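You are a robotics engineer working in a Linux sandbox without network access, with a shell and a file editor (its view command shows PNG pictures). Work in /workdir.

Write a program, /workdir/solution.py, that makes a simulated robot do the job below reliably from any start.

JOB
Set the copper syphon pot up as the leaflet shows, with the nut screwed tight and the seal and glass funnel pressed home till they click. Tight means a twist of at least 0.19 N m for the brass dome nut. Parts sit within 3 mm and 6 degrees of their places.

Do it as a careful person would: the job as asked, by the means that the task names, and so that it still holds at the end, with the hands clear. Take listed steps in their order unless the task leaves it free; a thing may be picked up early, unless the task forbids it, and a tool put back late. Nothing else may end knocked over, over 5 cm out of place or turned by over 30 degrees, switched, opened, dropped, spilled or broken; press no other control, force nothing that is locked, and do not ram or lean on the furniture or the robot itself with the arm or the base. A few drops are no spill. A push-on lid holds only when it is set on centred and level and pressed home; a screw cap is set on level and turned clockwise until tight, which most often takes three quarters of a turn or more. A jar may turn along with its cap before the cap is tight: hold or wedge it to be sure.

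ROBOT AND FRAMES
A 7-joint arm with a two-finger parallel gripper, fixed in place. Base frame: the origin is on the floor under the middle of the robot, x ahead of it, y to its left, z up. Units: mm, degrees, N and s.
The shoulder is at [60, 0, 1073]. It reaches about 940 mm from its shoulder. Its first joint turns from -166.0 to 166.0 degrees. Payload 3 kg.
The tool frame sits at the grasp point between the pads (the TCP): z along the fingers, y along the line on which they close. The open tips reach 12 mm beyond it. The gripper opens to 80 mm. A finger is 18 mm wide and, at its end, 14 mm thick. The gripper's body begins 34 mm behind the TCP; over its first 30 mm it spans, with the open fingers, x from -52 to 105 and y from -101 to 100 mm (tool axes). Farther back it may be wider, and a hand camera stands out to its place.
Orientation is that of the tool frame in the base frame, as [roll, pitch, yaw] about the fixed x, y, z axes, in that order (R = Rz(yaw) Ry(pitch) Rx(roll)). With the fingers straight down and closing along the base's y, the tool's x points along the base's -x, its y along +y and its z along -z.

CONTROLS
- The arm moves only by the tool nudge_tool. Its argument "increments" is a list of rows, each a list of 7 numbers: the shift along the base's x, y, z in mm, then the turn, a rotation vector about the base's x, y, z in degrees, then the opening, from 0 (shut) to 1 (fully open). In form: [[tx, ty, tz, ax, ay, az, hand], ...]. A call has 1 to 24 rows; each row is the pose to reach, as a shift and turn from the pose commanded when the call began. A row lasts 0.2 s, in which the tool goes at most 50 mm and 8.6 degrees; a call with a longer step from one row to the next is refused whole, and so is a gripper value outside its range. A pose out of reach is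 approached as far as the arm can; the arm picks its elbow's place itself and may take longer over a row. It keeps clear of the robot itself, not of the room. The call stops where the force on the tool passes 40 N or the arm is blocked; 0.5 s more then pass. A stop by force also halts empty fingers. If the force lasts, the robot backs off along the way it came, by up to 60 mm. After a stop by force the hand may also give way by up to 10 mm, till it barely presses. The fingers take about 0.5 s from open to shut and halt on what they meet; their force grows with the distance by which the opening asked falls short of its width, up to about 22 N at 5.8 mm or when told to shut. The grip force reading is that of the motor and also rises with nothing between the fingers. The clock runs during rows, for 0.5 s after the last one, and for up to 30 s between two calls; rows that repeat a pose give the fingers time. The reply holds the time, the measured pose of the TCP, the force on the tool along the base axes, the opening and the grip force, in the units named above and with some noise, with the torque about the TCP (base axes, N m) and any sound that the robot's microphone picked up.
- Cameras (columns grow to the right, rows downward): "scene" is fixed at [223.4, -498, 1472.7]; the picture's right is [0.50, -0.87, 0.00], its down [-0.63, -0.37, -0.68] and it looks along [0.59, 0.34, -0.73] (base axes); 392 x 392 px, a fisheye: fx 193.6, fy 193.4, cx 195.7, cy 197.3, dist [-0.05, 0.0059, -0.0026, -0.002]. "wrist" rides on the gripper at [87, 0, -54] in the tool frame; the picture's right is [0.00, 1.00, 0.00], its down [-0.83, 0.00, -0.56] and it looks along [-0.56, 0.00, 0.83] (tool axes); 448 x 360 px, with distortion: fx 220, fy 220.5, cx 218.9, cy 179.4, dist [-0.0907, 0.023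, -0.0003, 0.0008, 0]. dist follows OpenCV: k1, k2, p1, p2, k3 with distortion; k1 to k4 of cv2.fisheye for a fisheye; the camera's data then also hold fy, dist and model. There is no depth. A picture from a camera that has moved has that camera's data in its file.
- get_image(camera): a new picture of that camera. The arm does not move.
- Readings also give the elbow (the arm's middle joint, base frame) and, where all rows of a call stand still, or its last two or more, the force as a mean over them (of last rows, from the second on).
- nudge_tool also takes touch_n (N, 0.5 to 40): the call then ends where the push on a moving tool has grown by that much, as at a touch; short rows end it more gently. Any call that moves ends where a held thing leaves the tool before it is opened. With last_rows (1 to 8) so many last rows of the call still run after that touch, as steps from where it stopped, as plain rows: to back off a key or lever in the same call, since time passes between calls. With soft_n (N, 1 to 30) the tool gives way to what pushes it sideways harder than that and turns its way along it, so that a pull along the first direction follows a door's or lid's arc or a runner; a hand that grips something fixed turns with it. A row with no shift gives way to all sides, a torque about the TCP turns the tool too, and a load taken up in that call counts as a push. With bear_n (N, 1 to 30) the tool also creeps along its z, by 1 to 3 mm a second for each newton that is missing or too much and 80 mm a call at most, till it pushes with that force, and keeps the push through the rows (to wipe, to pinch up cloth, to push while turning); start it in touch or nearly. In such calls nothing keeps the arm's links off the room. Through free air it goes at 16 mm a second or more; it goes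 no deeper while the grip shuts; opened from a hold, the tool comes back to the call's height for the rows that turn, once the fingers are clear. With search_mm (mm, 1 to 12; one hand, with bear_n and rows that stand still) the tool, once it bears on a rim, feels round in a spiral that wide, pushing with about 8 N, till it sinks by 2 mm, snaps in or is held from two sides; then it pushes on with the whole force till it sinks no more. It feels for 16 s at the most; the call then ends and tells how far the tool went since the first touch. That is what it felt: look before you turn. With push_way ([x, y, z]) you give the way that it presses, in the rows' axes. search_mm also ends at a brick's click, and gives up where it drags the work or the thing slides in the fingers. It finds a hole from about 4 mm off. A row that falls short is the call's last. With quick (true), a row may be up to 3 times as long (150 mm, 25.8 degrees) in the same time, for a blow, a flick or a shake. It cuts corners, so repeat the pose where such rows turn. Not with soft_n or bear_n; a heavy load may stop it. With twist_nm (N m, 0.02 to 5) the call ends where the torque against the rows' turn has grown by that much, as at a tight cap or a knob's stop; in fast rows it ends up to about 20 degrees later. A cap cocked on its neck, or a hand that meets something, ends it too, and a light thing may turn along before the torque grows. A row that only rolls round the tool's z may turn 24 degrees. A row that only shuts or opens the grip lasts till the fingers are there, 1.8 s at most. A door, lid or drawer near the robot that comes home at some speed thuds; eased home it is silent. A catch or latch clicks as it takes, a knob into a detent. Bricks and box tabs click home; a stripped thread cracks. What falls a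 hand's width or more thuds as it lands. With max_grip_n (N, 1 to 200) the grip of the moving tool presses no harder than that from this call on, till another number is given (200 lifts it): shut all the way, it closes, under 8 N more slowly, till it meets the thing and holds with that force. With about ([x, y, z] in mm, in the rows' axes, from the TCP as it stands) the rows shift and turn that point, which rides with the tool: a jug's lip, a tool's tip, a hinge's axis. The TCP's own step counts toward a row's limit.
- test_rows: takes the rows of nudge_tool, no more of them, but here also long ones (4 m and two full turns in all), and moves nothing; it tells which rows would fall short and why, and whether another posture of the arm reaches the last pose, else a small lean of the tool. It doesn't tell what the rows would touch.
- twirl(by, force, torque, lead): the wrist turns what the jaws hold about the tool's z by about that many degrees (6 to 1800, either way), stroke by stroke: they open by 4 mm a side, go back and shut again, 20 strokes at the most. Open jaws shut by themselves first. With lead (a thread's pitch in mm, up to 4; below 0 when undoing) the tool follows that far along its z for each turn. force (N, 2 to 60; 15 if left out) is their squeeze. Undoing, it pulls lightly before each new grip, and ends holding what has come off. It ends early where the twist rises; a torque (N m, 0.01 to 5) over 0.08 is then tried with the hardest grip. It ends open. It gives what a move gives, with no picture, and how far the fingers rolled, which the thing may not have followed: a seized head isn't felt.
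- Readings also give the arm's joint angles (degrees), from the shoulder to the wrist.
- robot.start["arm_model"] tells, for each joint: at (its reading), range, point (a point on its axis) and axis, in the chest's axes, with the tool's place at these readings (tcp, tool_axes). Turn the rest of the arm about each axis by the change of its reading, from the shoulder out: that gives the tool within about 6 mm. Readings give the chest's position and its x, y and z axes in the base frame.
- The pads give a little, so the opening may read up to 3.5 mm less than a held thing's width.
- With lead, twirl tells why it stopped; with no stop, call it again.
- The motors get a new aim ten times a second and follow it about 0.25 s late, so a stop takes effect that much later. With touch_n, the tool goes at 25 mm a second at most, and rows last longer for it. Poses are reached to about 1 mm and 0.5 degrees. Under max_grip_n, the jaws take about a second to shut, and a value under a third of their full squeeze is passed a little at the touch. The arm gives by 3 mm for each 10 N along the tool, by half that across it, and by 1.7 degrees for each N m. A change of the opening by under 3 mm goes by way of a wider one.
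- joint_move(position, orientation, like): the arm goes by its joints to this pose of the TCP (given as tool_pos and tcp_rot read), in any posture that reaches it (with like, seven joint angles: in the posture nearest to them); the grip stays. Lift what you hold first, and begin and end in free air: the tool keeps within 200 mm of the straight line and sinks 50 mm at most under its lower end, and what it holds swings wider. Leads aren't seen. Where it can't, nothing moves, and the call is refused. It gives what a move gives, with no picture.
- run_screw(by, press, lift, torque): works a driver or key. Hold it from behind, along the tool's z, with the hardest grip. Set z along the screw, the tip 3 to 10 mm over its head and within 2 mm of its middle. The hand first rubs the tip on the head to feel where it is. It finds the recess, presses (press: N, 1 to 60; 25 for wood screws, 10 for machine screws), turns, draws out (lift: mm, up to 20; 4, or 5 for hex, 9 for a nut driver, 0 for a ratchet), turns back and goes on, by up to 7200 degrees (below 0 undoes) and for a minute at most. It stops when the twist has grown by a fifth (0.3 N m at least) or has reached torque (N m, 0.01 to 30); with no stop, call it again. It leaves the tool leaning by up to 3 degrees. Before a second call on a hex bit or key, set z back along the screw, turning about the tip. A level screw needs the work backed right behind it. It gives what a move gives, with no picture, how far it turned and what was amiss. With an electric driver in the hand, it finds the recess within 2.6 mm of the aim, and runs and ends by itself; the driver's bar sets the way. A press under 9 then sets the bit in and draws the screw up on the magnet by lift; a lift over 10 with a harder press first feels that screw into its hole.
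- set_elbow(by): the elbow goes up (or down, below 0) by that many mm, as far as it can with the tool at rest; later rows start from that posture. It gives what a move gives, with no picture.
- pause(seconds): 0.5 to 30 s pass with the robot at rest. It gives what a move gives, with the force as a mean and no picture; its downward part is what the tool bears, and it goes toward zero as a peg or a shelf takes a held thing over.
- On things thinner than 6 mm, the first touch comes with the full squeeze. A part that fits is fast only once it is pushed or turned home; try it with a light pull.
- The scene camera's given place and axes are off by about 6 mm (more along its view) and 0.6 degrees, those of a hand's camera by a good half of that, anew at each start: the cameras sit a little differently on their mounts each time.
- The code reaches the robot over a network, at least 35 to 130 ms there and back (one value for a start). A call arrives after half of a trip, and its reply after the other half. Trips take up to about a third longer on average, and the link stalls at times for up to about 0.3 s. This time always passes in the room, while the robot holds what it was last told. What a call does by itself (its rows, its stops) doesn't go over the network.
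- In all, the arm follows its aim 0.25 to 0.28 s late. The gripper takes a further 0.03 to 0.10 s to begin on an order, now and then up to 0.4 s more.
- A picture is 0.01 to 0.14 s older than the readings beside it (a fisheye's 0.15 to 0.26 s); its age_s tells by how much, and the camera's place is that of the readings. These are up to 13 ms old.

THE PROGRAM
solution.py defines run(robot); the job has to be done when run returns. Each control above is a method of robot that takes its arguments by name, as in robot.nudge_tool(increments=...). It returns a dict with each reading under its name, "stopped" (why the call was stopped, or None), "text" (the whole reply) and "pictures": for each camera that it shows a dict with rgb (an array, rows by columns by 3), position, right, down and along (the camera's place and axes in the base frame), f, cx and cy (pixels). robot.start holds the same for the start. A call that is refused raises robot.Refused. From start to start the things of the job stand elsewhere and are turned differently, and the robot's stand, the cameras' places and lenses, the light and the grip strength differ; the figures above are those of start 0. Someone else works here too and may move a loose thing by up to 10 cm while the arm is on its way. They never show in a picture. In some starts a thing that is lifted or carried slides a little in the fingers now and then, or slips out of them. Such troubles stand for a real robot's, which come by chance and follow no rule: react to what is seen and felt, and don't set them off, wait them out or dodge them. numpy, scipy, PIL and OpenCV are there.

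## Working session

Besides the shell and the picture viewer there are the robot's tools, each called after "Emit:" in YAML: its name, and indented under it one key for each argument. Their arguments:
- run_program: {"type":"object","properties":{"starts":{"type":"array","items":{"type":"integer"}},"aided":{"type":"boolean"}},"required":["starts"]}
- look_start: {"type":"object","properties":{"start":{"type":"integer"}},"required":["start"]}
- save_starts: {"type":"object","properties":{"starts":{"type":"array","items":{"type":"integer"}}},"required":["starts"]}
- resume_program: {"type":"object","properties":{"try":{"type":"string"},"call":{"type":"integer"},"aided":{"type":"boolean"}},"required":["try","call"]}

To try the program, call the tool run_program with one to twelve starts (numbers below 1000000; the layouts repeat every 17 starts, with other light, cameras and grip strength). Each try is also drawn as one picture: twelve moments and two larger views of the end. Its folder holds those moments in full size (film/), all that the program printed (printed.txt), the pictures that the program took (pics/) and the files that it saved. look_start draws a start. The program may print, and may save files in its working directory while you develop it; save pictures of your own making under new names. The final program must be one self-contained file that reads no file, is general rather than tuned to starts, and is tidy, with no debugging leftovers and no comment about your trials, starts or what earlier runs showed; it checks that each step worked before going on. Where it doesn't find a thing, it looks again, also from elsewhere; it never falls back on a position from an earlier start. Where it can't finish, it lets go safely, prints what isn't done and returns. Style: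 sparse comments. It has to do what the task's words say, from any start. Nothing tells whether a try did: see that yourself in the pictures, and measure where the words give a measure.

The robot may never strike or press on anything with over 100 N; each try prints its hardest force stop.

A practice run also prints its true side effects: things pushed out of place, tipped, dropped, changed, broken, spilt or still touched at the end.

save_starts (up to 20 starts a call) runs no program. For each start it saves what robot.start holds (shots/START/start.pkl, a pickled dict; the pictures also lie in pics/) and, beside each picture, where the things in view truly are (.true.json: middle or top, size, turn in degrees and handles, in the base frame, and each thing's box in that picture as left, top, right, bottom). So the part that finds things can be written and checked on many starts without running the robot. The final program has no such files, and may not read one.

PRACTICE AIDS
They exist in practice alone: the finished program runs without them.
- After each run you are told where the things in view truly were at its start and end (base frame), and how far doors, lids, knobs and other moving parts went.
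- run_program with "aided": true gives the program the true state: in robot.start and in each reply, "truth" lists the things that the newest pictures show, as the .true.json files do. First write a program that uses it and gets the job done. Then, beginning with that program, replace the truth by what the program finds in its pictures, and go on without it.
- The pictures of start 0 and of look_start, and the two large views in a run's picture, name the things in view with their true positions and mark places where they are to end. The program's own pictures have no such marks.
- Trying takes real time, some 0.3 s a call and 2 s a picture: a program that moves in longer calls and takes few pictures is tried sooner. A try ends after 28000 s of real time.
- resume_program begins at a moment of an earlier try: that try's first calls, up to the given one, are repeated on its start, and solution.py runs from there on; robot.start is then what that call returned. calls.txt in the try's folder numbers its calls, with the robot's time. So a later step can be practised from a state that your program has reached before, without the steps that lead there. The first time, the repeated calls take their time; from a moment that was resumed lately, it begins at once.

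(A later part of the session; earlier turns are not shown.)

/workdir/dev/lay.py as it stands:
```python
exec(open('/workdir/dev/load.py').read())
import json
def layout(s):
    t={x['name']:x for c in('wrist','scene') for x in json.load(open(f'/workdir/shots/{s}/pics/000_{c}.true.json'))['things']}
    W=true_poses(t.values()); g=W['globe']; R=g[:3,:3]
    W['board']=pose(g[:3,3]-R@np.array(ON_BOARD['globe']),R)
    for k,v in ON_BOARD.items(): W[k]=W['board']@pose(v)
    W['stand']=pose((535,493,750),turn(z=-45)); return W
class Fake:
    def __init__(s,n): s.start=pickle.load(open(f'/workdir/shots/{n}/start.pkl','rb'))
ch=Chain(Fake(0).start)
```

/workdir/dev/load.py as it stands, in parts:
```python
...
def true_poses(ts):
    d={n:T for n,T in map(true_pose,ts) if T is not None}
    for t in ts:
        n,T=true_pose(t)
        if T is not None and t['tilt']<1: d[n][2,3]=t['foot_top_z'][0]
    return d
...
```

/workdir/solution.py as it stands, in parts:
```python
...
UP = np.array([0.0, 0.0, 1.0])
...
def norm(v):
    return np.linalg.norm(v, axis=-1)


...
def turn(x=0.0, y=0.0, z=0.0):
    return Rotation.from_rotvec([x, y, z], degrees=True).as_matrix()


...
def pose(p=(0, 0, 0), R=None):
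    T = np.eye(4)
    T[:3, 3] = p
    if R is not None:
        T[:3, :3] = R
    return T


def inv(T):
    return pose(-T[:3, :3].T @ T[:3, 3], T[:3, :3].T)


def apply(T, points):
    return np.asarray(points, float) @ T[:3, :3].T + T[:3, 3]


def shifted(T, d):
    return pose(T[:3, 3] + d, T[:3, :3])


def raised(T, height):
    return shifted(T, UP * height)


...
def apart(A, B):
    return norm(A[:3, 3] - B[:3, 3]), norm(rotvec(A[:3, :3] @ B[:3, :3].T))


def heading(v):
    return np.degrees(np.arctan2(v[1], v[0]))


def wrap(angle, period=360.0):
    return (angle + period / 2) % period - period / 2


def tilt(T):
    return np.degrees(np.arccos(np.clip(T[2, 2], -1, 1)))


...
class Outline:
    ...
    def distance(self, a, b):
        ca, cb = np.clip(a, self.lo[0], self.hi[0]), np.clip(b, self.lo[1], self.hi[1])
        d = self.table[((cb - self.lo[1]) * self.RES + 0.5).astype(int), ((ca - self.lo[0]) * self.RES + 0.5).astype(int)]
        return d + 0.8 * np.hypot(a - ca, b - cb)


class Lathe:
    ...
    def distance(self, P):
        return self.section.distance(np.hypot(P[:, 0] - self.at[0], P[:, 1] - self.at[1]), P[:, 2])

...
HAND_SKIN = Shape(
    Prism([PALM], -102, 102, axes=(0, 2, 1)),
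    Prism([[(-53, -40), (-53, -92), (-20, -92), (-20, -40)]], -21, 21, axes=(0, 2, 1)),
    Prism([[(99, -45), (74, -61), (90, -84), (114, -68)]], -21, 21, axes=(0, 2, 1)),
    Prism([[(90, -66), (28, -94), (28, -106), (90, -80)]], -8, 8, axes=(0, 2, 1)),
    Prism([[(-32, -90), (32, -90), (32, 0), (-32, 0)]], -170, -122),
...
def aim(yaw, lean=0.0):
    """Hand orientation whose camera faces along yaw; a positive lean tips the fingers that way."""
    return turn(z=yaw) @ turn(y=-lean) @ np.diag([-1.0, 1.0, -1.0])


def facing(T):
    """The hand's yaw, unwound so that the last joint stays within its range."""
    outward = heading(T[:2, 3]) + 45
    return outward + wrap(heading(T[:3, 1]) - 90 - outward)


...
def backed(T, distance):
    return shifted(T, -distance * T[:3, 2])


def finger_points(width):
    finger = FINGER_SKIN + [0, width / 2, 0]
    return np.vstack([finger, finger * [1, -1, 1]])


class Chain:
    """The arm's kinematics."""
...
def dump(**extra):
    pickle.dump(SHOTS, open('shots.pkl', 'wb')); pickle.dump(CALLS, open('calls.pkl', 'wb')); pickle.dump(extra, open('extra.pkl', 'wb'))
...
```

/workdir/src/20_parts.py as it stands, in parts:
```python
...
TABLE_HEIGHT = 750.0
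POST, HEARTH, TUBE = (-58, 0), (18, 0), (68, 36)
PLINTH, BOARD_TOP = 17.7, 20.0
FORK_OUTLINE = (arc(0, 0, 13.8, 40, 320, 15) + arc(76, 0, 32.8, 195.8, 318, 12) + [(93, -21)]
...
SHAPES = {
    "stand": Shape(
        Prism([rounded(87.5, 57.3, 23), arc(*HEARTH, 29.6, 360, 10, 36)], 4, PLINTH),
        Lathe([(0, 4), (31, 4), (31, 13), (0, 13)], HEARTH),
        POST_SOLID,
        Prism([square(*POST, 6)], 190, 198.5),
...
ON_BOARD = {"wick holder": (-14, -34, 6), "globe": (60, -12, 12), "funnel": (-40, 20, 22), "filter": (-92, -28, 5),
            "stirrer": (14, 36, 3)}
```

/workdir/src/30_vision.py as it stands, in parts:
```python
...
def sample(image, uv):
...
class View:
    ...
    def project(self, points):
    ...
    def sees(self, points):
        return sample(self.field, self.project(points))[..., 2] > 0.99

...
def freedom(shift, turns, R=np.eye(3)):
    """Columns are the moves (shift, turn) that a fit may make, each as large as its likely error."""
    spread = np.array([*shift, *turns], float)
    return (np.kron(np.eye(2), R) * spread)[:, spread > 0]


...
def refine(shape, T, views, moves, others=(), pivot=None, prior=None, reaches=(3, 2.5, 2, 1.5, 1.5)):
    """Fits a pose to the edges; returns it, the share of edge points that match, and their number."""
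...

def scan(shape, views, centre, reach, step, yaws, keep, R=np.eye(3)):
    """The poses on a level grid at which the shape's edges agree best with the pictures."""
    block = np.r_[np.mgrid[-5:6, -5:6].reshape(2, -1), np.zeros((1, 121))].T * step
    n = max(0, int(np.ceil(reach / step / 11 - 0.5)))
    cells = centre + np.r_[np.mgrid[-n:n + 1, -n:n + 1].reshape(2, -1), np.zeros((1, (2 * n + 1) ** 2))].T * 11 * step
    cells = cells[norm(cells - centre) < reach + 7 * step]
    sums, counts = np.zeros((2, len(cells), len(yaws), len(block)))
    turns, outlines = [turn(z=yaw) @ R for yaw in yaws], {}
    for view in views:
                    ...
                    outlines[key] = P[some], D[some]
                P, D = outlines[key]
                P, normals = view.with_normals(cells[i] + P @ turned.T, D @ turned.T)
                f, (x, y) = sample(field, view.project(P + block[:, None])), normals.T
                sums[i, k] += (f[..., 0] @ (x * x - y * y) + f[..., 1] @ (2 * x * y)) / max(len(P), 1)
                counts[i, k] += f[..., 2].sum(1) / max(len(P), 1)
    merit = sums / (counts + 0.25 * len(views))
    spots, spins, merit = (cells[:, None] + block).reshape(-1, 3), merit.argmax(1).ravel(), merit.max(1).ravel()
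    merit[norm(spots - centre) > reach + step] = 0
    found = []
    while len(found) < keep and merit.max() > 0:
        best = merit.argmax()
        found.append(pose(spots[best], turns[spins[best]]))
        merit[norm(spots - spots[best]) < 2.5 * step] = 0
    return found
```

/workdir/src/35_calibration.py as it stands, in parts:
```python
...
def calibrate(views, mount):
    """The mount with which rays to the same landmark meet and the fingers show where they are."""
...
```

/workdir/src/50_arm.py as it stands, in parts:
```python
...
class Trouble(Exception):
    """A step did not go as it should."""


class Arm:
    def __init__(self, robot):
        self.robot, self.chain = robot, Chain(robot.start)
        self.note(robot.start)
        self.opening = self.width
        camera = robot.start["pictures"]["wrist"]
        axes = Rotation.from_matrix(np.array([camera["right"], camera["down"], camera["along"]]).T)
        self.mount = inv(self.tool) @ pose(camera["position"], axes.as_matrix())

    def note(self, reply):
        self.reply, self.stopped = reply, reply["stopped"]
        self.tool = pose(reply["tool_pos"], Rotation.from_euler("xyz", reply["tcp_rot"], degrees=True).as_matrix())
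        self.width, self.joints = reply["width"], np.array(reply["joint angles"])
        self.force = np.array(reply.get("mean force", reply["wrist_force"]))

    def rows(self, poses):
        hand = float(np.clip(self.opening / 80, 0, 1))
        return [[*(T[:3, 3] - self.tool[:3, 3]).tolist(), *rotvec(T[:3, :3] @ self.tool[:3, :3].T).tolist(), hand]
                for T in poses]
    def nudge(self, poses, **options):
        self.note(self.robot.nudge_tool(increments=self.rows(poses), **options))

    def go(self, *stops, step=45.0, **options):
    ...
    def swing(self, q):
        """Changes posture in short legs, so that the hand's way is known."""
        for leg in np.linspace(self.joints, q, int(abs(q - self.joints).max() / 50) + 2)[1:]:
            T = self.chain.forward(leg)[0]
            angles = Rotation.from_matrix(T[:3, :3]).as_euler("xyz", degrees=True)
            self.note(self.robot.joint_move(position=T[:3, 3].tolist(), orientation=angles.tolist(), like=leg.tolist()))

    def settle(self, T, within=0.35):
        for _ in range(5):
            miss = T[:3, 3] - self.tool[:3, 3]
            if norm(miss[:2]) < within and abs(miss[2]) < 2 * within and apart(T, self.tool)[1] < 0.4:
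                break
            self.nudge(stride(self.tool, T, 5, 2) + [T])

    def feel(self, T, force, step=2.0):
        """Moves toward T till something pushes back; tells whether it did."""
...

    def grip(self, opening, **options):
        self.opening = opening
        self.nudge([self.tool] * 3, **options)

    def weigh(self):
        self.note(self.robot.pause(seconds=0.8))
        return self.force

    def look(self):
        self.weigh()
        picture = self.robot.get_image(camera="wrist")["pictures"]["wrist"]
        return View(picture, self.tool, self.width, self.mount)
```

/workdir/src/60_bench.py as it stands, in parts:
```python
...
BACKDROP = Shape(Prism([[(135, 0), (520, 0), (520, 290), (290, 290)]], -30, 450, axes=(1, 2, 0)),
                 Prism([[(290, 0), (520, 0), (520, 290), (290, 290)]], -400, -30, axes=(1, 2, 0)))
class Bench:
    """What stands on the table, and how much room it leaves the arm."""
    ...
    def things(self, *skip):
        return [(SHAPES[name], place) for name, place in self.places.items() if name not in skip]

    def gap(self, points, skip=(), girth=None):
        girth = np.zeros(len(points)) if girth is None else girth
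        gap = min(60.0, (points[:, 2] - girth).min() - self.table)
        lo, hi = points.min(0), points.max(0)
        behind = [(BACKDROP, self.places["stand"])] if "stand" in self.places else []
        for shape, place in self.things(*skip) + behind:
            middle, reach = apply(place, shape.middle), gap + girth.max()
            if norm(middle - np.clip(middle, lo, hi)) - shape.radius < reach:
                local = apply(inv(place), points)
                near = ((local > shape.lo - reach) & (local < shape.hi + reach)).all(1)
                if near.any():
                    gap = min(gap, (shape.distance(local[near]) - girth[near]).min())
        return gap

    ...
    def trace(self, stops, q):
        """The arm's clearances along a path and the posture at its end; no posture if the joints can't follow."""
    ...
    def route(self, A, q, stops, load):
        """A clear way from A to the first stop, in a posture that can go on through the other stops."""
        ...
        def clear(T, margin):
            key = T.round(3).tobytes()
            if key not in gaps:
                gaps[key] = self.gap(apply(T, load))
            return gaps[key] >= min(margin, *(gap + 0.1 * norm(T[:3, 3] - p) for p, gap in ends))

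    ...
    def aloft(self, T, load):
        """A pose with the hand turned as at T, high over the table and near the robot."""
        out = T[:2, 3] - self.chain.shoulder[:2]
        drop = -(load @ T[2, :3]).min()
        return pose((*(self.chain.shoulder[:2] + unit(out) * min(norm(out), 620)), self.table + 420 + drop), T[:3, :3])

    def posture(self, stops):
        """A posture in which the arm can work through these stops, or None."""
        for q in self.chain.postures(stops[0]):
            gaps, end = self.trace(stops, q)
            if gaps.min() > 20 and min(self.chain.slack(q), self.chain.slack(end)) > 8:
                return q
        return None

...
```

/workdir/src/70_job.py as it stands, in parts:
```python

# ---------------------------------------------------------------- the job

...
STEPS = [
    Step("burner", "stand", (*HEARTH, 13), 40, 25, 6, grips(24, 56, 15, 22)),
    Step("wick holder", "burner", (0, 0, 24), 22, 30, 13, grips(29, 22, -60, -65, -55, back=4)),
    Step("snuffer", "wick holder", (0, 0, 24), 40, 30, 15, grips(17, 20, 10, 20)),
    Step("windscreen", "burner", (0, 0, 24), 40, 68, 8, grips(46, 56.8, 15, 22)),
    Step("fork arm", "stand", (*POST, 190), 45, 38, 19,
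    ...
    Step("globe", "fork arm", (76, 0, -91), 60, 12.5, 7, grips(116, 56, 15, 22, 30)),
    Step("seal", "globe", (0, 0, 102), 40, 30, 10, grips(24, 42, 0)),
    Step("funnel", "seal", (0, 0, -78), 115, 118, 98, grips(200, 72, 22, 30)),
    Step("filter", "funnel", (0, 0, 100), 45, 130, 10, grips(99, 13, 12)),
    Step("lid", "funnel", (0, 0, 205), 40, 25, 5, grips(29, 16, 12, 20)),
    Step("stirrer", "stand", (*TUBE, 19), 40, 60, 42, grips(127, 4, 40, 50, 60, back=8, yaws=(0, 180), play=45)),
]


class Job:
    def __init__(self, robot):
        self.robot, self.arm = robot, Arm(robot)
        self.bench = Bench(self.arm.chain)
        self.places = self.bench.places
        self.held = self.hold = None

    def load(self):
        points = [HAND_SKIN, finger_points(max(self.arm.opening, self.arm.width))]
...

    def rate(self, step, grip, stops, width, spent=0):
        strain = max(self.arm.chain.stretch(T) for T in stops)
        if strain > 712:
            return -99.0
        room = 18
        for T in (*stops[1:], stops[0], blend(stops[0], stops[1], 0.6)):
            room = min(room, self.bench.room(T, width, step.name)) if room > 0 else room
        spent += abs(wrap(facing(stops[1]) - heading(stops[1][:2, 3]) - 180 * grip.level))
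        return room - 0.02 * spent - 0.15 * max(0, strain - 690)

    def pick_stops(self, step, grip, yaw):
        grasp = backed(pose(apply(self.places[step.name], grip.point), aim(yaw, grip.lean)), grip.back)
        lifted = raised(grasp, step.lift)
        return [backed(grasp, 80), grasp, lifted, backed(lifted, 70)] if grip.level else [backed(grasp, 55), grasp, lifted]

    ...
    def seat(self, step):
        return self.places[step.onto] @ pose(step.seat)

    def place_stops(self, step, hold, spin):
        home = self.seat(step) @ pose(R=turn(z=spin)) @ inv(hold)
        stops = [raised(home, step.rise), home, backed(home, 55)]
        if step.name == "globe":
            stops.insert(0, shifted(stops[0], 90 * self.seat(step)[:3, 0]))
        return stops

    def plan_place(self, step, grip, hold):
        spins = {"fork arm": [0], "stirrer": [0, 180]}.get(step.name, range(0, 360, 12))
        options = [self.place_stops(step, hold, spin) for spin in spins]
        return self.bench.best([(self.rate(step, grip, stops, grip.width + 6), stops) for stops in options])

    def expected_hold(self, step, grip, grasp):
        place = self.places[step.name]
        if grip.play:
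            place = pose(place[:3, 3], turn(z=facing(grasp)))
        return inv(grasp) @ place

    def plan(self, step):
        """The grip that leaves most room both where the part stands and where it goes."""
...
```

```bash
cd /workdir && python3 - <<'E'
p='src/20_parts.py'; s=open(p).read()
s=s.replace("PLINTH, BOARD_TOP = 17.7, 20.0","PLINTH, BOARD_TOP = 18.0, 20.0")
s=s.rstrip()+'''
ON_TABLE = ["windscreen", "burner", "lid", "fork arm", "seal", "nut", "snuffer"]
COPPER = (0.53, -0.56)  # logarithms of red and of blue over green
TINTS = {"burner": COPPER, "lid": COPPER, "fork arm": COPPER, "windscreen": (0.3, -0.3), "seal": (0.85, -0.25),
         "nut": (0.29, -0.8), "snuffer": (0.11, -0.11)}
'''
open(p,'w').write(s)

p='src/30_vision.py'; s=open(p).read()
s=s.replace("def scan(shape, views, centre, reach, step, yaws, keep, R=np.eye(3)):","def scan(shape, views, centre, reach, step, yaws, vacant, R=np.eye(3)):")
s=s.replace("    merit[norm(spots - centre) > reach + step] = 0\n","    merit[(norm(spots - centre) > reach + step) | ~vacant(spots)] = 0\n")
s=s.replace("while len(found) < keep and","while len(found) < 6 and")
s=s.rstrip()+'''


def tint(shape, T, views):
    points = apply(T, shape.middle + (shape.skin - shape.middle) * (0.7 if shape.round else 1))
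    colours = np.vstack([sample(view.image, view.project(points))[view.sees(points)] for view in views]) + 4
    return np.median(np.log(colours[:, [0, 2]] / colours[:, [1]]), 0) if len(colours) else np.zeros(2)
'''
open(p,'w').write(s)

p='src/50_arm.py'; s=open(p).read()
s=s.replace('''        self.robot, self.chain = robot, Chain(robot.start)
''','''        self.robot, self.chain, self.heard = robot, Chain(robot.start), ""
''')
s=s.replace('''reply["wrist_force"]))
''','''reply["wrist_force"]))
        self.heard += str(reply.get("heard") or "")
        if "left the tool" in (self.stopped or ""):
            raise Slipped("it slipped out of the fingers")
''')
s=s.replace('''    """A step did not go as it should."""

''','''    """A step did not go as it should."""


class Slipped(Trouble):
    """The hand lost what it held."""

''')
s=s.replace('''    def grip(self, opening''','''    def bear(self, force, **options):
        self.nudge([self.tool] * 8, bear_n=force, push_way=[0, 0, -1], **options)

    def ease(self):
        for _ in range(5):
            if self.weigh()[2] < 1:
                break
            self.nudge([raised(self.tool, self.force[2] / 3.5)] * 3)

    def grip(self, opening''')
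open(p,'w').write(s)

p='src/60_bench.py'; s=open(p).read()
s=s.replace('''    def gap(self, points''','''    def vacant(self, name, spots):
        """Which spots of the table leave room for this thing."""
        free = np.ones(len(spots), bool)
        behind = [(BACKDROP, self.places["stand"])] if "stand" in self.places and name != "stand" else []
        for shape, place in self.things(name) + behind:
            free &= shape.distance(apply(inv(place), spots + 6 * UP)) > 5
        return free

    def gap(self, points''')
open(p,'w').write(s)
E
cat > src/65_scout.py <<'E'


# ---------------------------------------------------------------- finding things

BEARINGS = (45, 0, 90, -45, 135, -90)
# Hand places from the stand, in axes that point away from the robot, with the hand's yaw and lean.
VANTAGES = [((-131, 160, 350), -45, -10), ((-25, 171, 370), -85, 0), ((-128, -118, 350), 45, 10),
            ((-36, 42, 370), 140, -15), ((-56, 20, 370), 190, 0)]
SURE = 0.33


class Scout:
    """Moves the hand about and keeps the map of the table up to date."""

    def __init__(self, robot):
        self.robot, self.arm = robot, Arm(robot)
        self.bench = Bench(self.arm.chain)
        self.places = self.bench.places
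        self.held = self.hold = None

    def load(self):
        points = [HAND_SKIN, finger_points(max(self.arm.opening, self.arm.width))]
        return np.vstack(points + ([apply(self.hold, SHAPES[self.held].skin)] if self.held else []))

    def travel(self, *stops):
        """Brings the hand to the first stop, in a posture that can go on through the others."""
        arm, bench, load = self.arm, self.bench, self.load()
        way = bench.route(arm.tool, arm.joints, stops, load)
        if way is None:
            q, high = bench.posture(stops), bench.aloft(stops[0], load)
            q = None if q is None else bench.trace([stops[0], high], q)[1]
            up = bench.route(arm.tool, arm.joints, [bench.aloft(arm.tool, load)], load)
            if q is None or up is None:
                raise Trouble("no clear way")
            arm.go(*up)
            arm.swing(q)
            way = bench.route(arm.tool, arm.joints, stops, load)
            if way is None:
                raise Trouble("no clear way")
        arm.go(*way, step=35 if self.held else 45)

    def fit(self, name, T, views, shift, turns=(0, 0, 0), R=np.eye(3), **options):
        """The pose near T that suits the pictures best, and how well it does (0 to 1)."""
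        shape, others = SHAPES[name], self.bench.things(name)
        if self.held not in (None, name):
            others.append((SHAPES[self.held], views[0].tool @ self.hold))
        turns = (*turns[:2], 0 if shape.round else turns[2])
        T, share, count = refine(shape, T, views, freedom(shift, turns, R), others, **options)
        return T, share * count / (count + 5)

    def settle_on(self, name, starts, views, spread):
        """The best of several guesses at where a thing stands, or None."""
        shape, best = SHAPES[name], (SURE, None)
        for T in starts:
            first = np.clip(0.8 * spread * views[0].focal[0] / norm(T[:3, 3] - views[0].eye), 4, 12)
            T, share = self.fit(name, T, views, (spread, spread, 0), (0, 0, 6), reaches=(first, first / 2, 2.5, 2, 1.5))
            if name in TINTS:
                share *= np.exp(-2 * max(0, norm(tint(shape, T, views) - TINTS[name]) - 0.22) ** 2 / 0.3)
            best = max(best, (share, T), key=lambda option: option[0])
        return best[1]

    def spot(self, name, views, around, reach):
        """Searches the pictures for a thing that stands on the table, and notes its place."""
        shape = SHAPES[name]
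        step, yaws = np.clip(shape.radius / 7, 3.5, 12), [0] if shape.round else range(0, 360, 10)
        starts = scan(shape, views[:6 if shape.round else 3], np.array([*around[:2], self.bench.table]), reach, step, yaws,
                      lambda spots: self.bench.vacant(name, spots))
        place = self.settle_on(name, starts, views, step)
        if place is not None:
            self.places[name] = place
        return place is not None

    def check(self, name, views, spread=3):
        """Measures a thing anew where the map has it; tells whether it is still there."""
        place = self.settle_on(name, [self.places[name]], views, spread)
        if place is not None:
            self.places[name] = place
        return place is not None

    def tour(self, vantages, move):
        stand, views = self.places["stand"][:3, 3], []
        for offset, yaw, lean in vantages:
            move(pose(stand + turn(z=heading(stand)) @ offset, aim(heading(stand) + yaw, lean)))
            views.append(self.arm.look())
        return views

    def survey(self):
        arm, places = self.arm, self.places
        arm.go(raised(arm.tool, max(0, TABLE_HEIGHT + 400 - arm.tool[2, 3])))
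        for bearing in BEARINGS:
            arm.go(pose(turn(z=bearing) @ [565, 0, TABLE_HEIGHT + 450], aim(bearing)))
            views = [arm.look()]
            if self.spot("stand", views, turn(z=bearing) @ [700, 0, 0], 330):
                break
        else:
            raise Trouble("the stand is not found")
        views += self.tour(VANTAGES, arm.go)
        arm.mount = calibrate(views, arm.mount)
        places["stand"] = self.fit("stand", places["stand"], views, (8, 8, 10), (0, 0, 6), reaches=(6, 4, 3, 2, 1.5, 1.5))[0]
        self.bench.table = places["stand"][2, 3]
        for extra in (None, (40, 0, -30), (-70, 0, 30)):
            if extra:
                views = self.tour([(np.add(offset, extra) + 30 * UP, yaw + 20, lean) for offset, yaw, lean in VANTAGES], arm.go)
            self.take_stock(views)
            if len(places) == len(SHAPES):
                return
        raise Trouble("not found: " + ", ".join(name for name in SHAPES if name not in places))

    def take_stock(self, views):
        places, middle = self.places, self.places["stand"][:3, 3]
        if "board" not in places:
            self.spot("board", views, middle, 360)
        for name, offset in ON_BOARD.items():
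            if name not in places and "board" in places:
                guess = places["board"] @ pose(offset)
                place = self.settle_on(name, [guess], views, 3)
                places[name] = guess if place is None else place
        for name in ON_TABLE:
            if name not in places:
                self.spot(name, views, middle, 380)

    def seek(self, name):
        """Finds a thing that has left its place, from over that place and then from farther off."""
        last = self.places[name][:3, 3].copy()
        views = []
        for offset, yaw, lean in [((-130, 0, 330), 0, 0), ((-60, 90, 330), -60, 0), ((-60, -90, 330), 60, 0), ((-40, 0, 370), 170, -10)]:
            try:
                self.travel(pose((*(last + turn(z=heading(last)) @ offset)[:2], self.bench.table + offset[2]),
                                 aim(heading(last) + yaw, lean)))
            except Trouble:
                continue
            views.append(self.arm.look())
            if len(views) > 1 and (self.check(name, views) or self.spot(name, views, last, 80 * len(views))):
                return
        raise Trouble("it is not found")
E
python3 - <<'E'
p='/workdir/src/70_job.py'; s=open(p).read()
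a=s.index("class Job:"); b=s.index("    def rate(")
s=s[:a]+'class Planner(Scout):\n    """Chooses how to take hold of a part and how to bring it home."""\n\n'+s[b:]
s=s.replace("# ---------------------------------------------------------------- the job","# ---------------------------------------------------------------- the steps")
s=s.replace('(0, 0, 102), 40','(0, 0, 101), 40').replace('(0, 0, 100), 45, 130','(0, 0, 105), 45, 125').replace('(0, 0, 205)','(0, 0, 203)').replace('(*TUBE, 19)','(*TUBE, 18)')
s=s.replace('''        if step.name == "globe":
            stops.insert(0, shifted(stops[0], 90 * self.seat(step)[:3, 0]))''','''        if step.name in SIDEWAYS:
            stops.insert(0, shifted(stops[0], SIDEWAYS[step.name] * self.places["stand"][:3, 0]))''')
s=s.replace('''play=45)),
]
''','''play=45)),
]
SIDEWAYS = {"globe": 90, "stirrer": 60}
''')
open(p,'w').write(s)
E
cat > src/80_run.py <<'E'


# ---------------------------------------------------------------- the job

TIGHT = 0.26


class Job(Planner):
    def __init__(self, robot):
        super().__init__(robot)
        self.done, self.way_out = [], []
        self.grip = self.origin = self.first_hold = None

    def pick(self, step):
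        arm, name = self.arm, step.name
        for _ in range(5):
            _, grip, stops = self.plan(step)
            if stops is None:
                raise Trouble("there is no room to take hold")
            arm.opening, before = grip.wide, self.places[name]
            self.travel(*stops)
            if not self.check(name, [arm.look()]):
                self.seek(name)
            elif apart(before, self.places[name])[0] < 4:
                break
        else:
            raise Trouble("it does not stay in its place")
        ready, grasp, *away = self.pick_stops(step, grip, facing(stops[1]))
        arm.settle(ready)
        self.way_out = [ready]
        if arm.feel(backed(grasp, 3), 4, 5):
            raise Trouble("the open hand met something")
        arm.settle(grasp)
        arm.grip(0)
        if abs(arm.width - grip.width + 0.7) > 3:
            raise Trouble("the fingers did not close on it")
        self.grip, self.origin = grip, [*away[::-1], grasp, ready]
        self.hold = self.expected_hold(step, grip, arm.tool)
        self.hold[1, 3] = self.expected_hold(step, grip, grasp)[1, 3]
        self.held = name
        self.origin_place = self.places.pop(name)
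        self.hold = inv(arm.tool) @ self.fit(name, arm.tool @ self.hold, [arm.look()], (0.7, 0.3, 0), (0, 0, 1), turn(z=facing(arm.tool)))[0]
        self.way_out = []
        arm.go(*away, step=12)

    def measure_hold(self, view):
        """Follows a part that has slid or swung between the pads."""
        T, R = view.tool @ self.hold, turn(z=facing(view.tool))
        options = dict(R=R, pivot=apply(inv(self.hold), (0, 0, self.grip.back)))
        firm, share = self.fit(self.held, T, [view], (0.15, 0.15, 0.3), (0.2, 0.3, 0.3), **options)
        loose = [self.fit(self.held, raised(T, -slide), [view], (0.3, 0.3, 3), (0.7, 4, 1), reaches=(6, 4, 3, 2, 1.5), **options)
                 for slide in (0, 4, 8)]
        best, best_share = max(loose, key=lambda option: option[1])
        self.hold = inv(view.tool) @ (best if best_share > 1.12 * share + 0.02 else firm)

    def follow_stand(self, view):
        """The stand is loose on the table, and what is built on it goes along."""
        before = self.places["stand"]
        after, share = self.fit("stand", before, [view], (1, 1, 0), (0, 0, 0.7), reaches=(5, 3, 2, 1.5))
        if share > SURE:
            for name in ["stand", *self.done]:
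                self.places[name] = after @ inv(before) @ self.places[name]

    def line_up(self, step, spin):
        view = self.arm.look()
        self.measure_hold(view)
        self.follow_stand(view)
        if step.onto != "stand":
            place, share = self.fit(step.onto, self.places[step.onto], [view], (1, 1, 0), (0, 0, 0.7))
            if share > SURE:
                self.places[step.onto] = place
        return self.place_stops(step, self.hold, spin)

    def shortfall(self, step):
        """How far the held part is above its seat."""
        return (self.arm.tool @ self.hold)[2, 3] - self.seat(step)[2, 3]

    def place(self, step):
        arm = self.arm
        self.measure_hold(arm.look())
        stops = self.plan_place(step, self.grip, self.hold)[1]
        if stops is None:
            raise Trouble("there is no room to set it in")
        spin = heading((inv(self.seat(step)) @ stops[-2] @ self.hold)[:3, 0])
        self.travel(*stops)
        *above, home, _ = self.line_up(step, spin)
        self.way_out = above[::-1]
        arm.settle(above[0])
        mouth = min(step.rise, step.entry + 7)
        if arm.feel(above[-1], 4, 5) or arm.feel(raised(home, mouth), 3, 5):
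            raise Trouble("it met something on the way in")
        for _ in range(3):
            arm.settle(raised(home, mouth))
            *_, home, _ = self.line_up(step, spin)
            if apart(arm.tool, raised(home, mouth))[0] < 1.5:
                break
        arm.settle(raised(home, mouth))
        arm.heard = ""
        arm.feel(raised(home, -8), 3)
        {"nut": self.screw, "seal": self.press, "funnel": self.press}.get(step.name, self.rest)(step)
        self.release(step)

    def reach_depth(self, step, depth):
        if self.shortfall(step) > depth:
            self.arm.bear(6, search_mm=3)
        self.arm.ease()
        if self.shortfall(step) > depth:
            raise Trouble("it does not go in")

    def rest(self, step):
        self.reach_depth(step, 2.5)

    def press(self, step):
        arm = self.arm
        for force in (5, 9, 14):
            if "snap" not in arm.heard:
                self.reach_depth(step, 9)
                arm.bear(force)
        arm.ease()
        if "snap" not in arm.heard or self.shortfall(step) > 2.5:
            raise Trouble("it does not click home")

    def screw(self, step):
        arm = self.arm
        self.reach_depth(step, 8.7)
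        arm.bear(5)
        arm.nudge([pose(arm.tool[:3, 3], turn(z=-15 * k) @ arm.tool[:3, :3]) for k in range(1, 9)], bear_n=6)
        arm.ease()
        for _ in range(4):
            arm.note(self.robot.twirl(by=1700, force=20, torque=TIGHT, lead=1.25))
            arm.opening = arm.width
            if arm.stopped:
                break
        if "torque" not in (arm.stopped or ""):
            raise Trouble("it does not get tight")

    def release(self, step):
        arm, name = self.arm, step.name
        place = self.seat(step)
        place = pose((*(arm.tool @ self.hold)[:2, 3], place[2, 3]), place[:3, :3])
        self.held, self.places[name] = None, place
        arm.grip(min(80, self.grip.width + 8))
        arm.go(backed(arm.tool, 55), step=15)
        self.way_out = []
        view = arm.look()
        self.follow_stand(view)
        if name == "fork arm":
            return
        if name == "nut":
            self.places["fork arm"] = self.fit("fork arm", self.places["fork arm"], [view], (0.3, 0.3, 0), (0, 0, 2), pivot=np.zeros(3))[0]
        place, share = self.fit(name, place, [view], (1, 1, 0.3), (0, 0, 10))
        if share < SURE or apart(place, self.seat(step))[0] > 3:
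            raise Trouble("it does not sit in its place")
        self.places[name] = place

    def regroup(self, step, trouble):
        arm = self.arm
        if isinstance(trouble, Slipped) and self.held:
            self.places[self.held], self.held = self.origin_place, None
        if not self.held:
            arm.grip(max(arm.opening, self.grip.wide if self.grip else 0))
        way, self.way_out = self.way_out, []
        if way:
            arm.go(*way, step=12)
        if not self.held:
            self.seek(step.name)

    def do(self, step):
        for attempt in range(4):
            try:
                if not self.held:
                    self.pick(step)
                self.place(step)
                self.done.append(step.name)
                return
            except Trouble as trouble:
                print(f"{step.name}: {trouble}")
                self.regroup(step, trouble)
        raise Trouble(f"the {step.name} would not go in its place")


def run(robot):
    job = Job(robot)
    try:
        job.survey()
        for step in STEPS:
            job.do(step)
        job.travel(job.bench.aloft(job.arm.tool, job.load()))
        print("The syphon pot is set up.")
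    except (Trouble, robot.Refused) as trouble:
        print(f"Stopped: {trouble}. Not done: {', '.join(step.name for step in STEPS if step.name not in job.done)}.")
E
cat > dev/log.py <<'E'


# ---- dev logging
import pickle, os, time, traceback
SHOTS, CALLS, TRUTH, LABEL, LOG, FRESH = [], [], {}, [''], [], []
KEY = {'holder': 'wick holder', 'arm': 'fork arm'}
def short(n): n = n.split()[-1]; return KEY.get(n, n)
def L(*a): LOG.append(f'[{len(CALLS)}] ' + ' '.join(str(np.round(x, 1).tolist()) if isinstance(x, np.ndarray) else f'{x:.2f}' if isinstance(x, float) else str(x) for x in a))
class Spy:
    def __init__(s, robot):
        s._r = robot; s.start = robot.start; s.Refused = robot.Refused; s.last = robot.start; s._truth(robot.start)
    def _truth(s, r):
        if r.get('truth') is not None: FRESH[:] = [short(t['name']) for t in r['truth']]
        for t in r.get('truth') or []: TRUTH[short(t['name'])] = t
    def __getattr__(s, n):
        f = getattr(s._r, n)
        def g(**kw):
            r = f(**kw); s._truth(r)
            if n == 'get_image':
                SHOTS.append(dict(name=LABEL[0], pic=r['pictures'][kw['camera']], p=np.array(s.last['tool_pos']), R=Rotation.from_euler('xyz', s.last['tcp_rot'], degrees=True).as_matrix(), width=s.last['width'], truth=dict(TRUTH), fresh=[t['name'] for t in r.get('truth') or []], call=len(CALLS),
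                                  mount=JOB[0].arm.mount, places=dict(JOB[0].places), held=JOB[0].held, hold=JOB[0].hold))
                L('  shot', len(SHOTS) - 1)
            elif 'tool_pos' in r: s.last = r
            CALLS.append((n, LABEL[0], kw, {k: v for k, v in r.items() if k not in ('pictures', 'truth')}))
            opts = {k: v for k, v in kw.items() if k not in ('increments', 'push_way', 'camera', 'seconds')}
            if r.get('stopped') or r.get('heard') or 'bear_n' in kw or n in ('twirl', 'joint_move'):
                L('  ', n, opts if n != 'joint_move' else '', r['tool_pos'], 'F', r.get('mean force', r['wrist_force']), 'w', r['width'], (r.get('stopped') or '')[:70], r.get('heard') or '', r.get('fingers rolled', ''))
            return r
        return g
JOB = []
def err(name, T):
    if name not in FRESH or T is None: return 'no truth'
    t = TRUTH[name]; d = apply(T, SHAPES[name].middle) - t['centre']
    return f"err {d.round(1).tolist()} tilt {tilt(T):.1f}/{t['tilt']}" + ('' if SHAPES[name].round else f" yaw {heading(T[:3, 0]):.1f}/{t['yaw']}")
def hook(cls, name, after=None, before=None):
    f = getattr(cls, name)
    def g(s, *a, **k):
        if before: before(s, *a, **k)
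        r = f(s, *a, **k)
        if after: after(s, r, *a, **k)
        return r
    setattr(cls, name, g)
QS = []
def qs(): r = ' '.join(f'{q:.2f}' for q in QS[-8:]); QS.clear(); return 'q ' + r
def lab(x):
    def f(s, step, *a): LABEL[0] = step.name + ' ' + x; L('==', LABEL[0], *a, 't', s.arm.reply['time_s'])
    return f
hook(Scout, 'fit', lambda s, r, *a, **k: QS.append(r[1]))
hook(Scout, 'settle_on', lambda s, r, name, *a: L('see', name, err(name, r) if r is not None else 'NONE', qs()))
hook(Scout, 'seek', before=lambda s, n: L('SEEK', n))
hook(Scout, 'survey', lambda s, r: L('table', s.bench.table, err('stand', s.places['stand'])))
hook(Job, 'pick', lambda s, r, st: L('picked', s.arm.width, 'lean', s.grip.lean, 'yaw', facing(s.arm.tool), qs()), lab('pick'))
hook(Job, 'place', before=lab('place'))
hook(Job, 'regroup', before=lab('REGROUP'))
hook(Job, 'measure_hold', lambda s, r, v: L('hold', err(s.held, v.tool @ s.hold), s.hold[:3, 3], qs()))
hook(Job, 'follow_stand', lambda s, r, v: L('stand', s.places['stand'][:2, 3], err('stand', s.places['stand']), qs()))
hook(Job, 'line_up', lambda s, r, st, sp: st.onto != 'stand' and L('onto', err(st.onto, s.places[st.onto]), qs()))
hook(Job, 'reach_depth', lambda s, r, st, d: L('depth after', s.shortfall(st)), lambda s, st, d: L('depth', s.shortfall(st), 'off', ((s.arm.tool @ s.hold) - s.seat(st))[:2, 3]))
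hook(Job, 'release', lambda s, r, st: L('placed', err(st.name, s.places[st.name]), 'off seat', (s.places[st.name] - s.seat(st))[:3, 3], qs(), *([err('fork arm', s.places['fork arm'])] if st.name == 'nut' else [])), lambda s, st: L('release', s.shortfall(st)))
hook(Job, '__init__', lambda s, r, robot: JOB.append(s))
_run = run
def run(robot):
    t = time.time()
    try: _run(Spy(robot))
    except Exception: L(traceback.format_exc()); print(traceback.format_exc()[-600:])
    finally:
        L('real', time.time() - t, 'cpu', time.process_time())
        open('log.txt', 'w').write('\n'.join(LOG) + '\n')
        pickle.dump(SHOTS, open('shots.pkl', 'wb')); pickle.dump(CALLS, open('calls.pkl', 'wb'))
E
cat > dev/build.sh <<'E'
#!/bin/bash
cd /workdir; cat src/[1-8]*.py $@ > solution.py; python3 -c "import solution" && wc -l solution.py
E
chmod +x dev/build.sh; dev/build.sh dev/log.py
cat > dev/t_stock.py <<'E'
exec(open('/workdir/dev/lay.py').read())
for s in map(int,sys.argv[1:]):
    t=time.time(); V,tr=survey(s); W=true_poses(tr.values()); V6=[V[i] for i in (0,2,3,6,8,9)]
    j=Job(Fake(s)); qs=[]; f=j.fit
    def g(*a,**k):
        r=f(*a,**k); qs.append((a[0],round(r[1],2))); return r
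    j.fit=g
    j.spot('stand',V6[:1],turn(z=45)@[700,0,0],330)
    j.places["stand"] = j.fit("stand", j.places["stand"], V6, (8, 8, 10), (0, 0, 6), reaches=(6, 4, 3, 2, 1.5, 1.5))[0]; j.bench.table=j.places['stand'][2,3]
    j.take_stock(V6)
    print(s,f'{time.time()-t:.0f}s',round(j.bench.table,1),' '.join(f"{n[:4]}:{norm((j.places[n]-W[n])[:2,3]):.1f}/{max(q for k,q in qs if k==n):.2f}" if n in j.places else n+':MISSING' for n in SHAPES),round(wrap(heading(j.places['stirrer'][:3,0])-heading(W['stirrer'][:3,0]),180)),flush=True)
E
(python3 dev/t_stock.py 0 1 2 3 4 5 6 7 8 > tmp/a.txt 2>&1 &  python3 dev/t_stock.py 9 10 11 12 13 14 15 16 > tmp/b.txt 2>&1; wait); cat tmp/a.txt tmp/b.txt
```

```text
1346 solution.py
0 48s 750.6 stan:0.3/0.65 boar:0.2/0.69 burn:0.2/0.62 wick:0.5/0.69 snuf:0.6/0.59 wind:0.5/0.70 fork:0.3/0.60 nut:1.4/0.49 glob:0.7/0.65 seal:0.6/0.68 funn:0.5/0.46 filt:0.1/0.76 lid:0.9/0.66 stir:0.2/0.61 0
1 47s 750.4 stan:0.4/0.71 boar:1.1/0.70 burn:0.6/0.66 wick:0.8/0.70 snuf:1.6/0.45 wind:0.7/0.69 fork:0.7/0.74 nut:1.2/0.63 glob:0.8/0.69 seal:0.5/0.76 funn:0.9/0.52 filt:0.4/0.79 lid:0.7/0.78 stir:0.3/0.64 0
2 39s 751.2 stan:0.3/0.74 boar:1.1/0.73 burn:0.8/0.68 wick:0.5/0.66 snuf:0.5/0.39 wind:1.0/0.70 fork:0.5/0.67 nut:0.8/0.70 glob:0.7/0.68 seal:0.7/0.75 funn:1.0/0.48 filt:0.7/0.75 lid:0.2/0.73 stir:0.6/0.67 0
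3 43s 750.2 stan:0.2/0.68 boar:0.6/0.69 burn:0.4/0.66 wick:0.7/0.63 snuf:0.7/0.41 wind:0.7/0.67 fork:1.1/0.66 nut:0.4/0.65 glob:0.3/0.71 seal:0.3/0.73 funn:0.6/0.46 filt:0.7/0.74 lid:0.8/0.73 stir:0.5/0.69 -1
4 52s 750.5 stan:0.3/0.60 boar:0.5/0.67 burn:0.3/0.58 wick:0.7/0.63 snuf:0.8/0.69 wind:0.9/0.68 fork:0.7/0.55 nut:0.4/0.49 glob:0.7/0.61 seal:1.0/0.66 funn:0.6/0.45 filt:1.2/0.71 lid:0.9/0.66 stir:0.5/0.60 1
5 50s 750.1 stan:0.0/0.64 boar:0.3/0.62 burn:0.8/0.59 wick:0.6/0.61 snuf:1.5/0.53 wind:0.4/0.56 fork:0.5/0.53 nut:2.4/0.49 glob:0.4/0.67 seal:0.8/0.70 funn:0.9/0.42 filt:0.9/0.75 lid:0.7/0.71 stir:1.0/0.70 0
Traceback (most recent call last):
  File "/workdir/dev/t_stock.py", line 11, in <module>
    print(s,f'{time.time()-t:.0f}s',round(j.bench.table,1),' '.join(f"{n[:4]}:{norm((j.places[n]-W[n])[:2,3]):.1f}/{max(q for k,q in qs if k==n):.2f}" if n in j.places else n+':MISSING' for n in SHAPES),round(wrap(heading(j.places['stirrer'][:3,0])-heading(W['stirrer'][:3,0]),180)),flush=True)
                                                                                                                                                                                                                              ~~~~~~~~^^^^^^^^^^^
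KeyError: 'stirrer'
Traceback (most recent call last):
  File "/workdir/dev/t_stock.py", line 11, in <module>
    print(s,f'{time.time()-t:.0f}s',round(j.bench.table,1),' '.join(f"{n[:4]}:{norm((j.places[n]-W[n])[:2,3]):.1f}/{max(q for k,q in qs if k==n):.2f}" if n in j.places else n+':MISSING' for n in SHAPES),round(wrap(heading(j.places['stirrer'][:3,0])-heading(W['stirrer'][:3,0]),180)),flush=True)
                                                                                                                                                                                                                              ~~~~~~~~^^^^^^^^^^^
KeyError: 'stirrer'
```

```bash
cd /workdir && sed -i "s/,round(wrap(heading(j.places\['stirrer'\].*,flush=True)/,flush=True)/" dev/t_stock.py && (python3 dev/t_stock.py 6 7 8 9 10 > tmp/a.txt 2>&1 &  python3 dev/t_stock.py 11 12 13 14 15 16 > tmp/b.txt 2>&1; wait); cat tmp/a.txt tmp/b.txt
```

```text
6 31s 746.2 stan:357.9/0.70 board:MISSING burner:MISSING wick holder:MISSING snuf:1.2/0.50 windscreen:MISSING fork:0.9/0.55 nut:0.6/0.53 globe:MISSING seal:MISSING funnel:MISSING filter:MISSING lid:432.1/0.37 stirrer:MISSING
7 35s 750.3 stan:0.3/0.72 boar:0.6/0.77 burn:0.4/0.69 wick:0.5/0.58 snuf:1.2/0.50 wind:0.1/0.65 fork:0.6/0.64 nut:1.0/0.67 glob:1.0/0.68 seal:0.1/0.74 funn:0.6/0.46 filt:0.6/0.77 lid:0.5/0.74 stir:0.4/0.65
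8 40s 750.4 stan:1.1/0.59 boar:0.9/0.67 burn:0.9/0.54 wick:0.1/0.59 snuf:0.6/0.49 wind:0.6/0.64 fork:0.4/0.54 nut:1.3/0.46 glob:0.6/0.59 seal:0.4/0.66 funn:0.2/0.42 filt:0.8/0.69 lid:0.8/0.59 stir:0.4/0.65
9 43s 749.8 stan:0.3/0.69 board:MISSING burn:0.5/0.62 wick holder:MISSING snuf:1.4/0.50 wind:0.6/0.71 fork:0.9/0.65 nut:1.1/0.57 globe:MISSING seal:0.9/0.72 funnel:MISSING filter:MISSING lid:0.5/0.72 stirrer:MISSING
10 35s 750.6 stan:0.5/0.65 boar:1.2/0.63 burn:0.8/0.53 wick:0.9/0.48 snuf:0.6/0.51 wind:1.1/0.66 fork:1.4/0.58 nut:0.8/0.54 glob:0.3/0.63 seal:0.8/0.69 funn:0.5/0.43 filt:0.4/0.67 lid:0.2/0.71 stir:0.9/0.53
11 41s 749.5 stan:0.5/0.58 boar:0.1/0.61 burn:0.8/0.48 wick:0.6/0.55 snuf:0.9/0.52 wind:0.4/0.61 fork:0.6/0.50 nut:0.4/0.45 glob:0.5/0.64 seal:0.6/0.64 funn:0.2/0.35 filt:1.1/0.66 lid:0.8/0.63 stir:0.0/0.57
12 36s 750.1 stan:0.6/0.70 boar:0.9/0.71 burn:0.6/0.54 wick:1.1/0.63 snuf:1.1/0.54 wind:0.5/0.62 fork:0.9/0.62 nut:318.5/0.64 glob:0.3/0.67 seal:0.1/0.71 funn:0.7/0.41 filt:1.2/0.72 lid:1.0/0.66 stir:0.2/0.63
13 40s 751.1 stan:0.3/0.62 boar:1.0/0.75 burn:0.1/0.57 wick:0.7/0.48 snuf:1.1/0.51 wind:0.8/0.69 fork:0.9/0.59 nut:0.4/0.58 glob:0.5/0.62 seal:1.1/0.68 funn:0.7/0.46 filt:0.8/0.68 lid:0.5/0.68 stir:0.4/0.60
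14 43s 750.1 stan:0.2/0.70 boar:0.4/0.69 burn:0.5/0.55 wick:0.0/0.55 snuf:0.9/0.43 wind:0.7/0.64 fork:0.5/0.70 nut:1.5/0.50 glob:0.5/0.67 seal:0.8/0.71 funn:0.7/0.50 filt:0.6/0.77 lid:0.5/0.70 stir:0.5/0.60
15 35s 750.4 stan:0.2/0.74 boar:11.2/0.37 burn:0.9/0.66 wick:11.2/0.21 snuf:0.8/0.45 wind:1.3/0.73 fork:0.9/0.70 nut:0.7/0.59 glob:12.2/0.26 seal:0.2/0.74 funn:2.1/0.38 filt:0.8/0.75 lid:0.5/0.74 stir:4.5/0.40
16 34s 750.4 stan:0.2/0.68 boar:0.4/0.67 burn:0.8/0.61 wick:0.6/0.42 snuf:0.2/0.52 wind:0.7/0.64 fork:0.7/0.67 nut:165.6/0.56 glob:0.3/0.66 seal:0.6/0.74 funn:0.4/0.42 filt:0.1/0.71 lid:0.3/0.71 stir:0.6/0.63
```

Emit:
run_program:
  starts: [0,1]
  aided: true

```text
start 0: the program ran to its end; ended at 957 s after 529 calls; force stops 0; side effects: none; picture: runs/022_start0/film.png
truly, at the start (base frame, mm): copper spirit burner middle [637.0, 396.0, 769.0], turned -35.0 degrees; white wick holder middle [415.0, 712.0, 775.0], turned -25.0 degrees; steel snuffer middle [492.0, 338.0, 761.0], turned -68.0 degrees; steel windscreen middle [672.0, 263.0, 777.0], turned -36.0 degrees; copper fork arm middle [318.0, 610.0, 754.0], turned -32.0 degrees; collared glass globe middle [491.0, 700.0, 818.0], turned -25.0 degrees; white cloth filter middle [347.0, 750.0, 803.0], turned -25.0 degrees; copper syphon lid middle [757.0, 378.0, 764.0], turned -56.0 degrees; round handled stirrer middle [470.0, 763.0, 823.0], turned -25.0 degrees; brass dome nut middle [420.0, 578.0, 761.0], turned -54.0 degrees; red rubber seal middle [451.0, 400.0, 760.0], turned -37.0 degrees; small glass funnel middle [415.0, 771.0, 877.0], turned -25.0 degrees; walnut syphon stand middle [535.0, 493.0, 854.0], turned -45.0 degrees; beech drying board middle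 [442.0, 736.0, 810.0], turned -25.0 degrees
truly, at the end (base frame, mm): steel windscreen middle [549.0, 481.0, 814.0], turned 27.0 degrees; copper fork arm middle [524.0, 503.0, 944.0], turned -46.0 degrees; collared glass globe middle [546.0, 480.0, 905.0], turned -95.0 degrees; copper syphon lid middle [543.0, 480.0, 1094.0], turned -43.0 degrees; round handled stirrer middle [470.0, 763.0, 823.0], turned -25.0 degrees; brass dome nut middle [494.0, 534.0, 960.0], turned -35.0 degrees; small glass funnel middle [546.0, 480.0, 977.0], turned -47.0 degrees; walnut syphon stand middle [535.0, 493.0, 854.0], turned -45.0 degrees; flask cup middle [679.0, 834.0, 982.0], turned -45.0 degrees; leaflet middle [855.0, 519.0, 883.0], turned -47.0 degrees
fork arm: it does not go in
lid: it does not sit in its place
Stopped: it is not found. Not done: lid, stirrer.

start 1: the program ran to its end; ended at 902 s after 451 calls; force stops 0; side effects: none; picture: runs/022_start1/film.png
truly, at the start (base frame, mm): copper spirit burner middle [621.0, 378.0, 769.0], turned -47.0 degrees; white wick holder middle [367.0, 701.0, 775.0], turned -27.0 degrees; steel snuffer middle [462.0, 386.0, 761.0], turned -58.0 degrees; steel windscreen middle [676.0, 260.0, 777.0], turned -27.0 degrees; copper fork arm middle [306.0, 567.0, 754.0], turned -56.0 degrees; collared glass globe middle [443.0, 687.0, 818.0], turned -27.0 degrees; white cloth filter middle [300.0, 741.0, 803.0], turned -27.0 degrees; copper syphon lid middle [688.0, 444.0, 764.0], turned -44.0 degrees; round handled stirrer middle [423.0, 750.0, 823.0], turned -27.0 degrees; brass dome nut middle [424.0, 418.0, 761.0], turned -27.0 degrees; red rubber seal middle [505.0, 346.0, 760.0],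 turned -7.0 degrees; small glass funnel middle [368.0, 761.0, 877.0], turned -27.0 degrees
truly, at the end (base frame, mm): copper spirit burner middle [547.0, 482.0, 782.0], turned 28.0 degrees; steel windscreen middle [548.0, 482.0, 814.0], turned 36.0 degrees; copper fork arm middle [522.0, 504.0, 944.0], turned -47.0 degrees; collared glass globe middle [545.0, 480.0, 905.0], turned -67.0 degrees; white cloth filter middle [545.0, 480.0, 1025.0], turned -47.0 degrees; copper syphon lid middle [688.0, 444.0, 764.0], turned -44.0 degrees; round handled stirrer middle [423.0, 750.0, 823.0], turned -27.0 degrees; brass dome nut middle [493.0, 536.0, 960.0], turned -57.0 degrees; red rubber seal middle [545.0, 480.0, 960.0], turned 6.0 degrees; small glass funnel middle [545.0, 480.0, 977.0], turned -46.0 degrees; walnut syphon stand middle [534.0, 495.0, 854.0], turned -45.0 degrees; flask cup middle [679.0, 834.0, 982.0], turned -45.0 degrees; leaflet middle [854.0, 511.0, 883.0], turned -41.0 degrees
filter: it does not sit in its place
Stopped: it is not found. Not done: filter, lid, stirrer.
```

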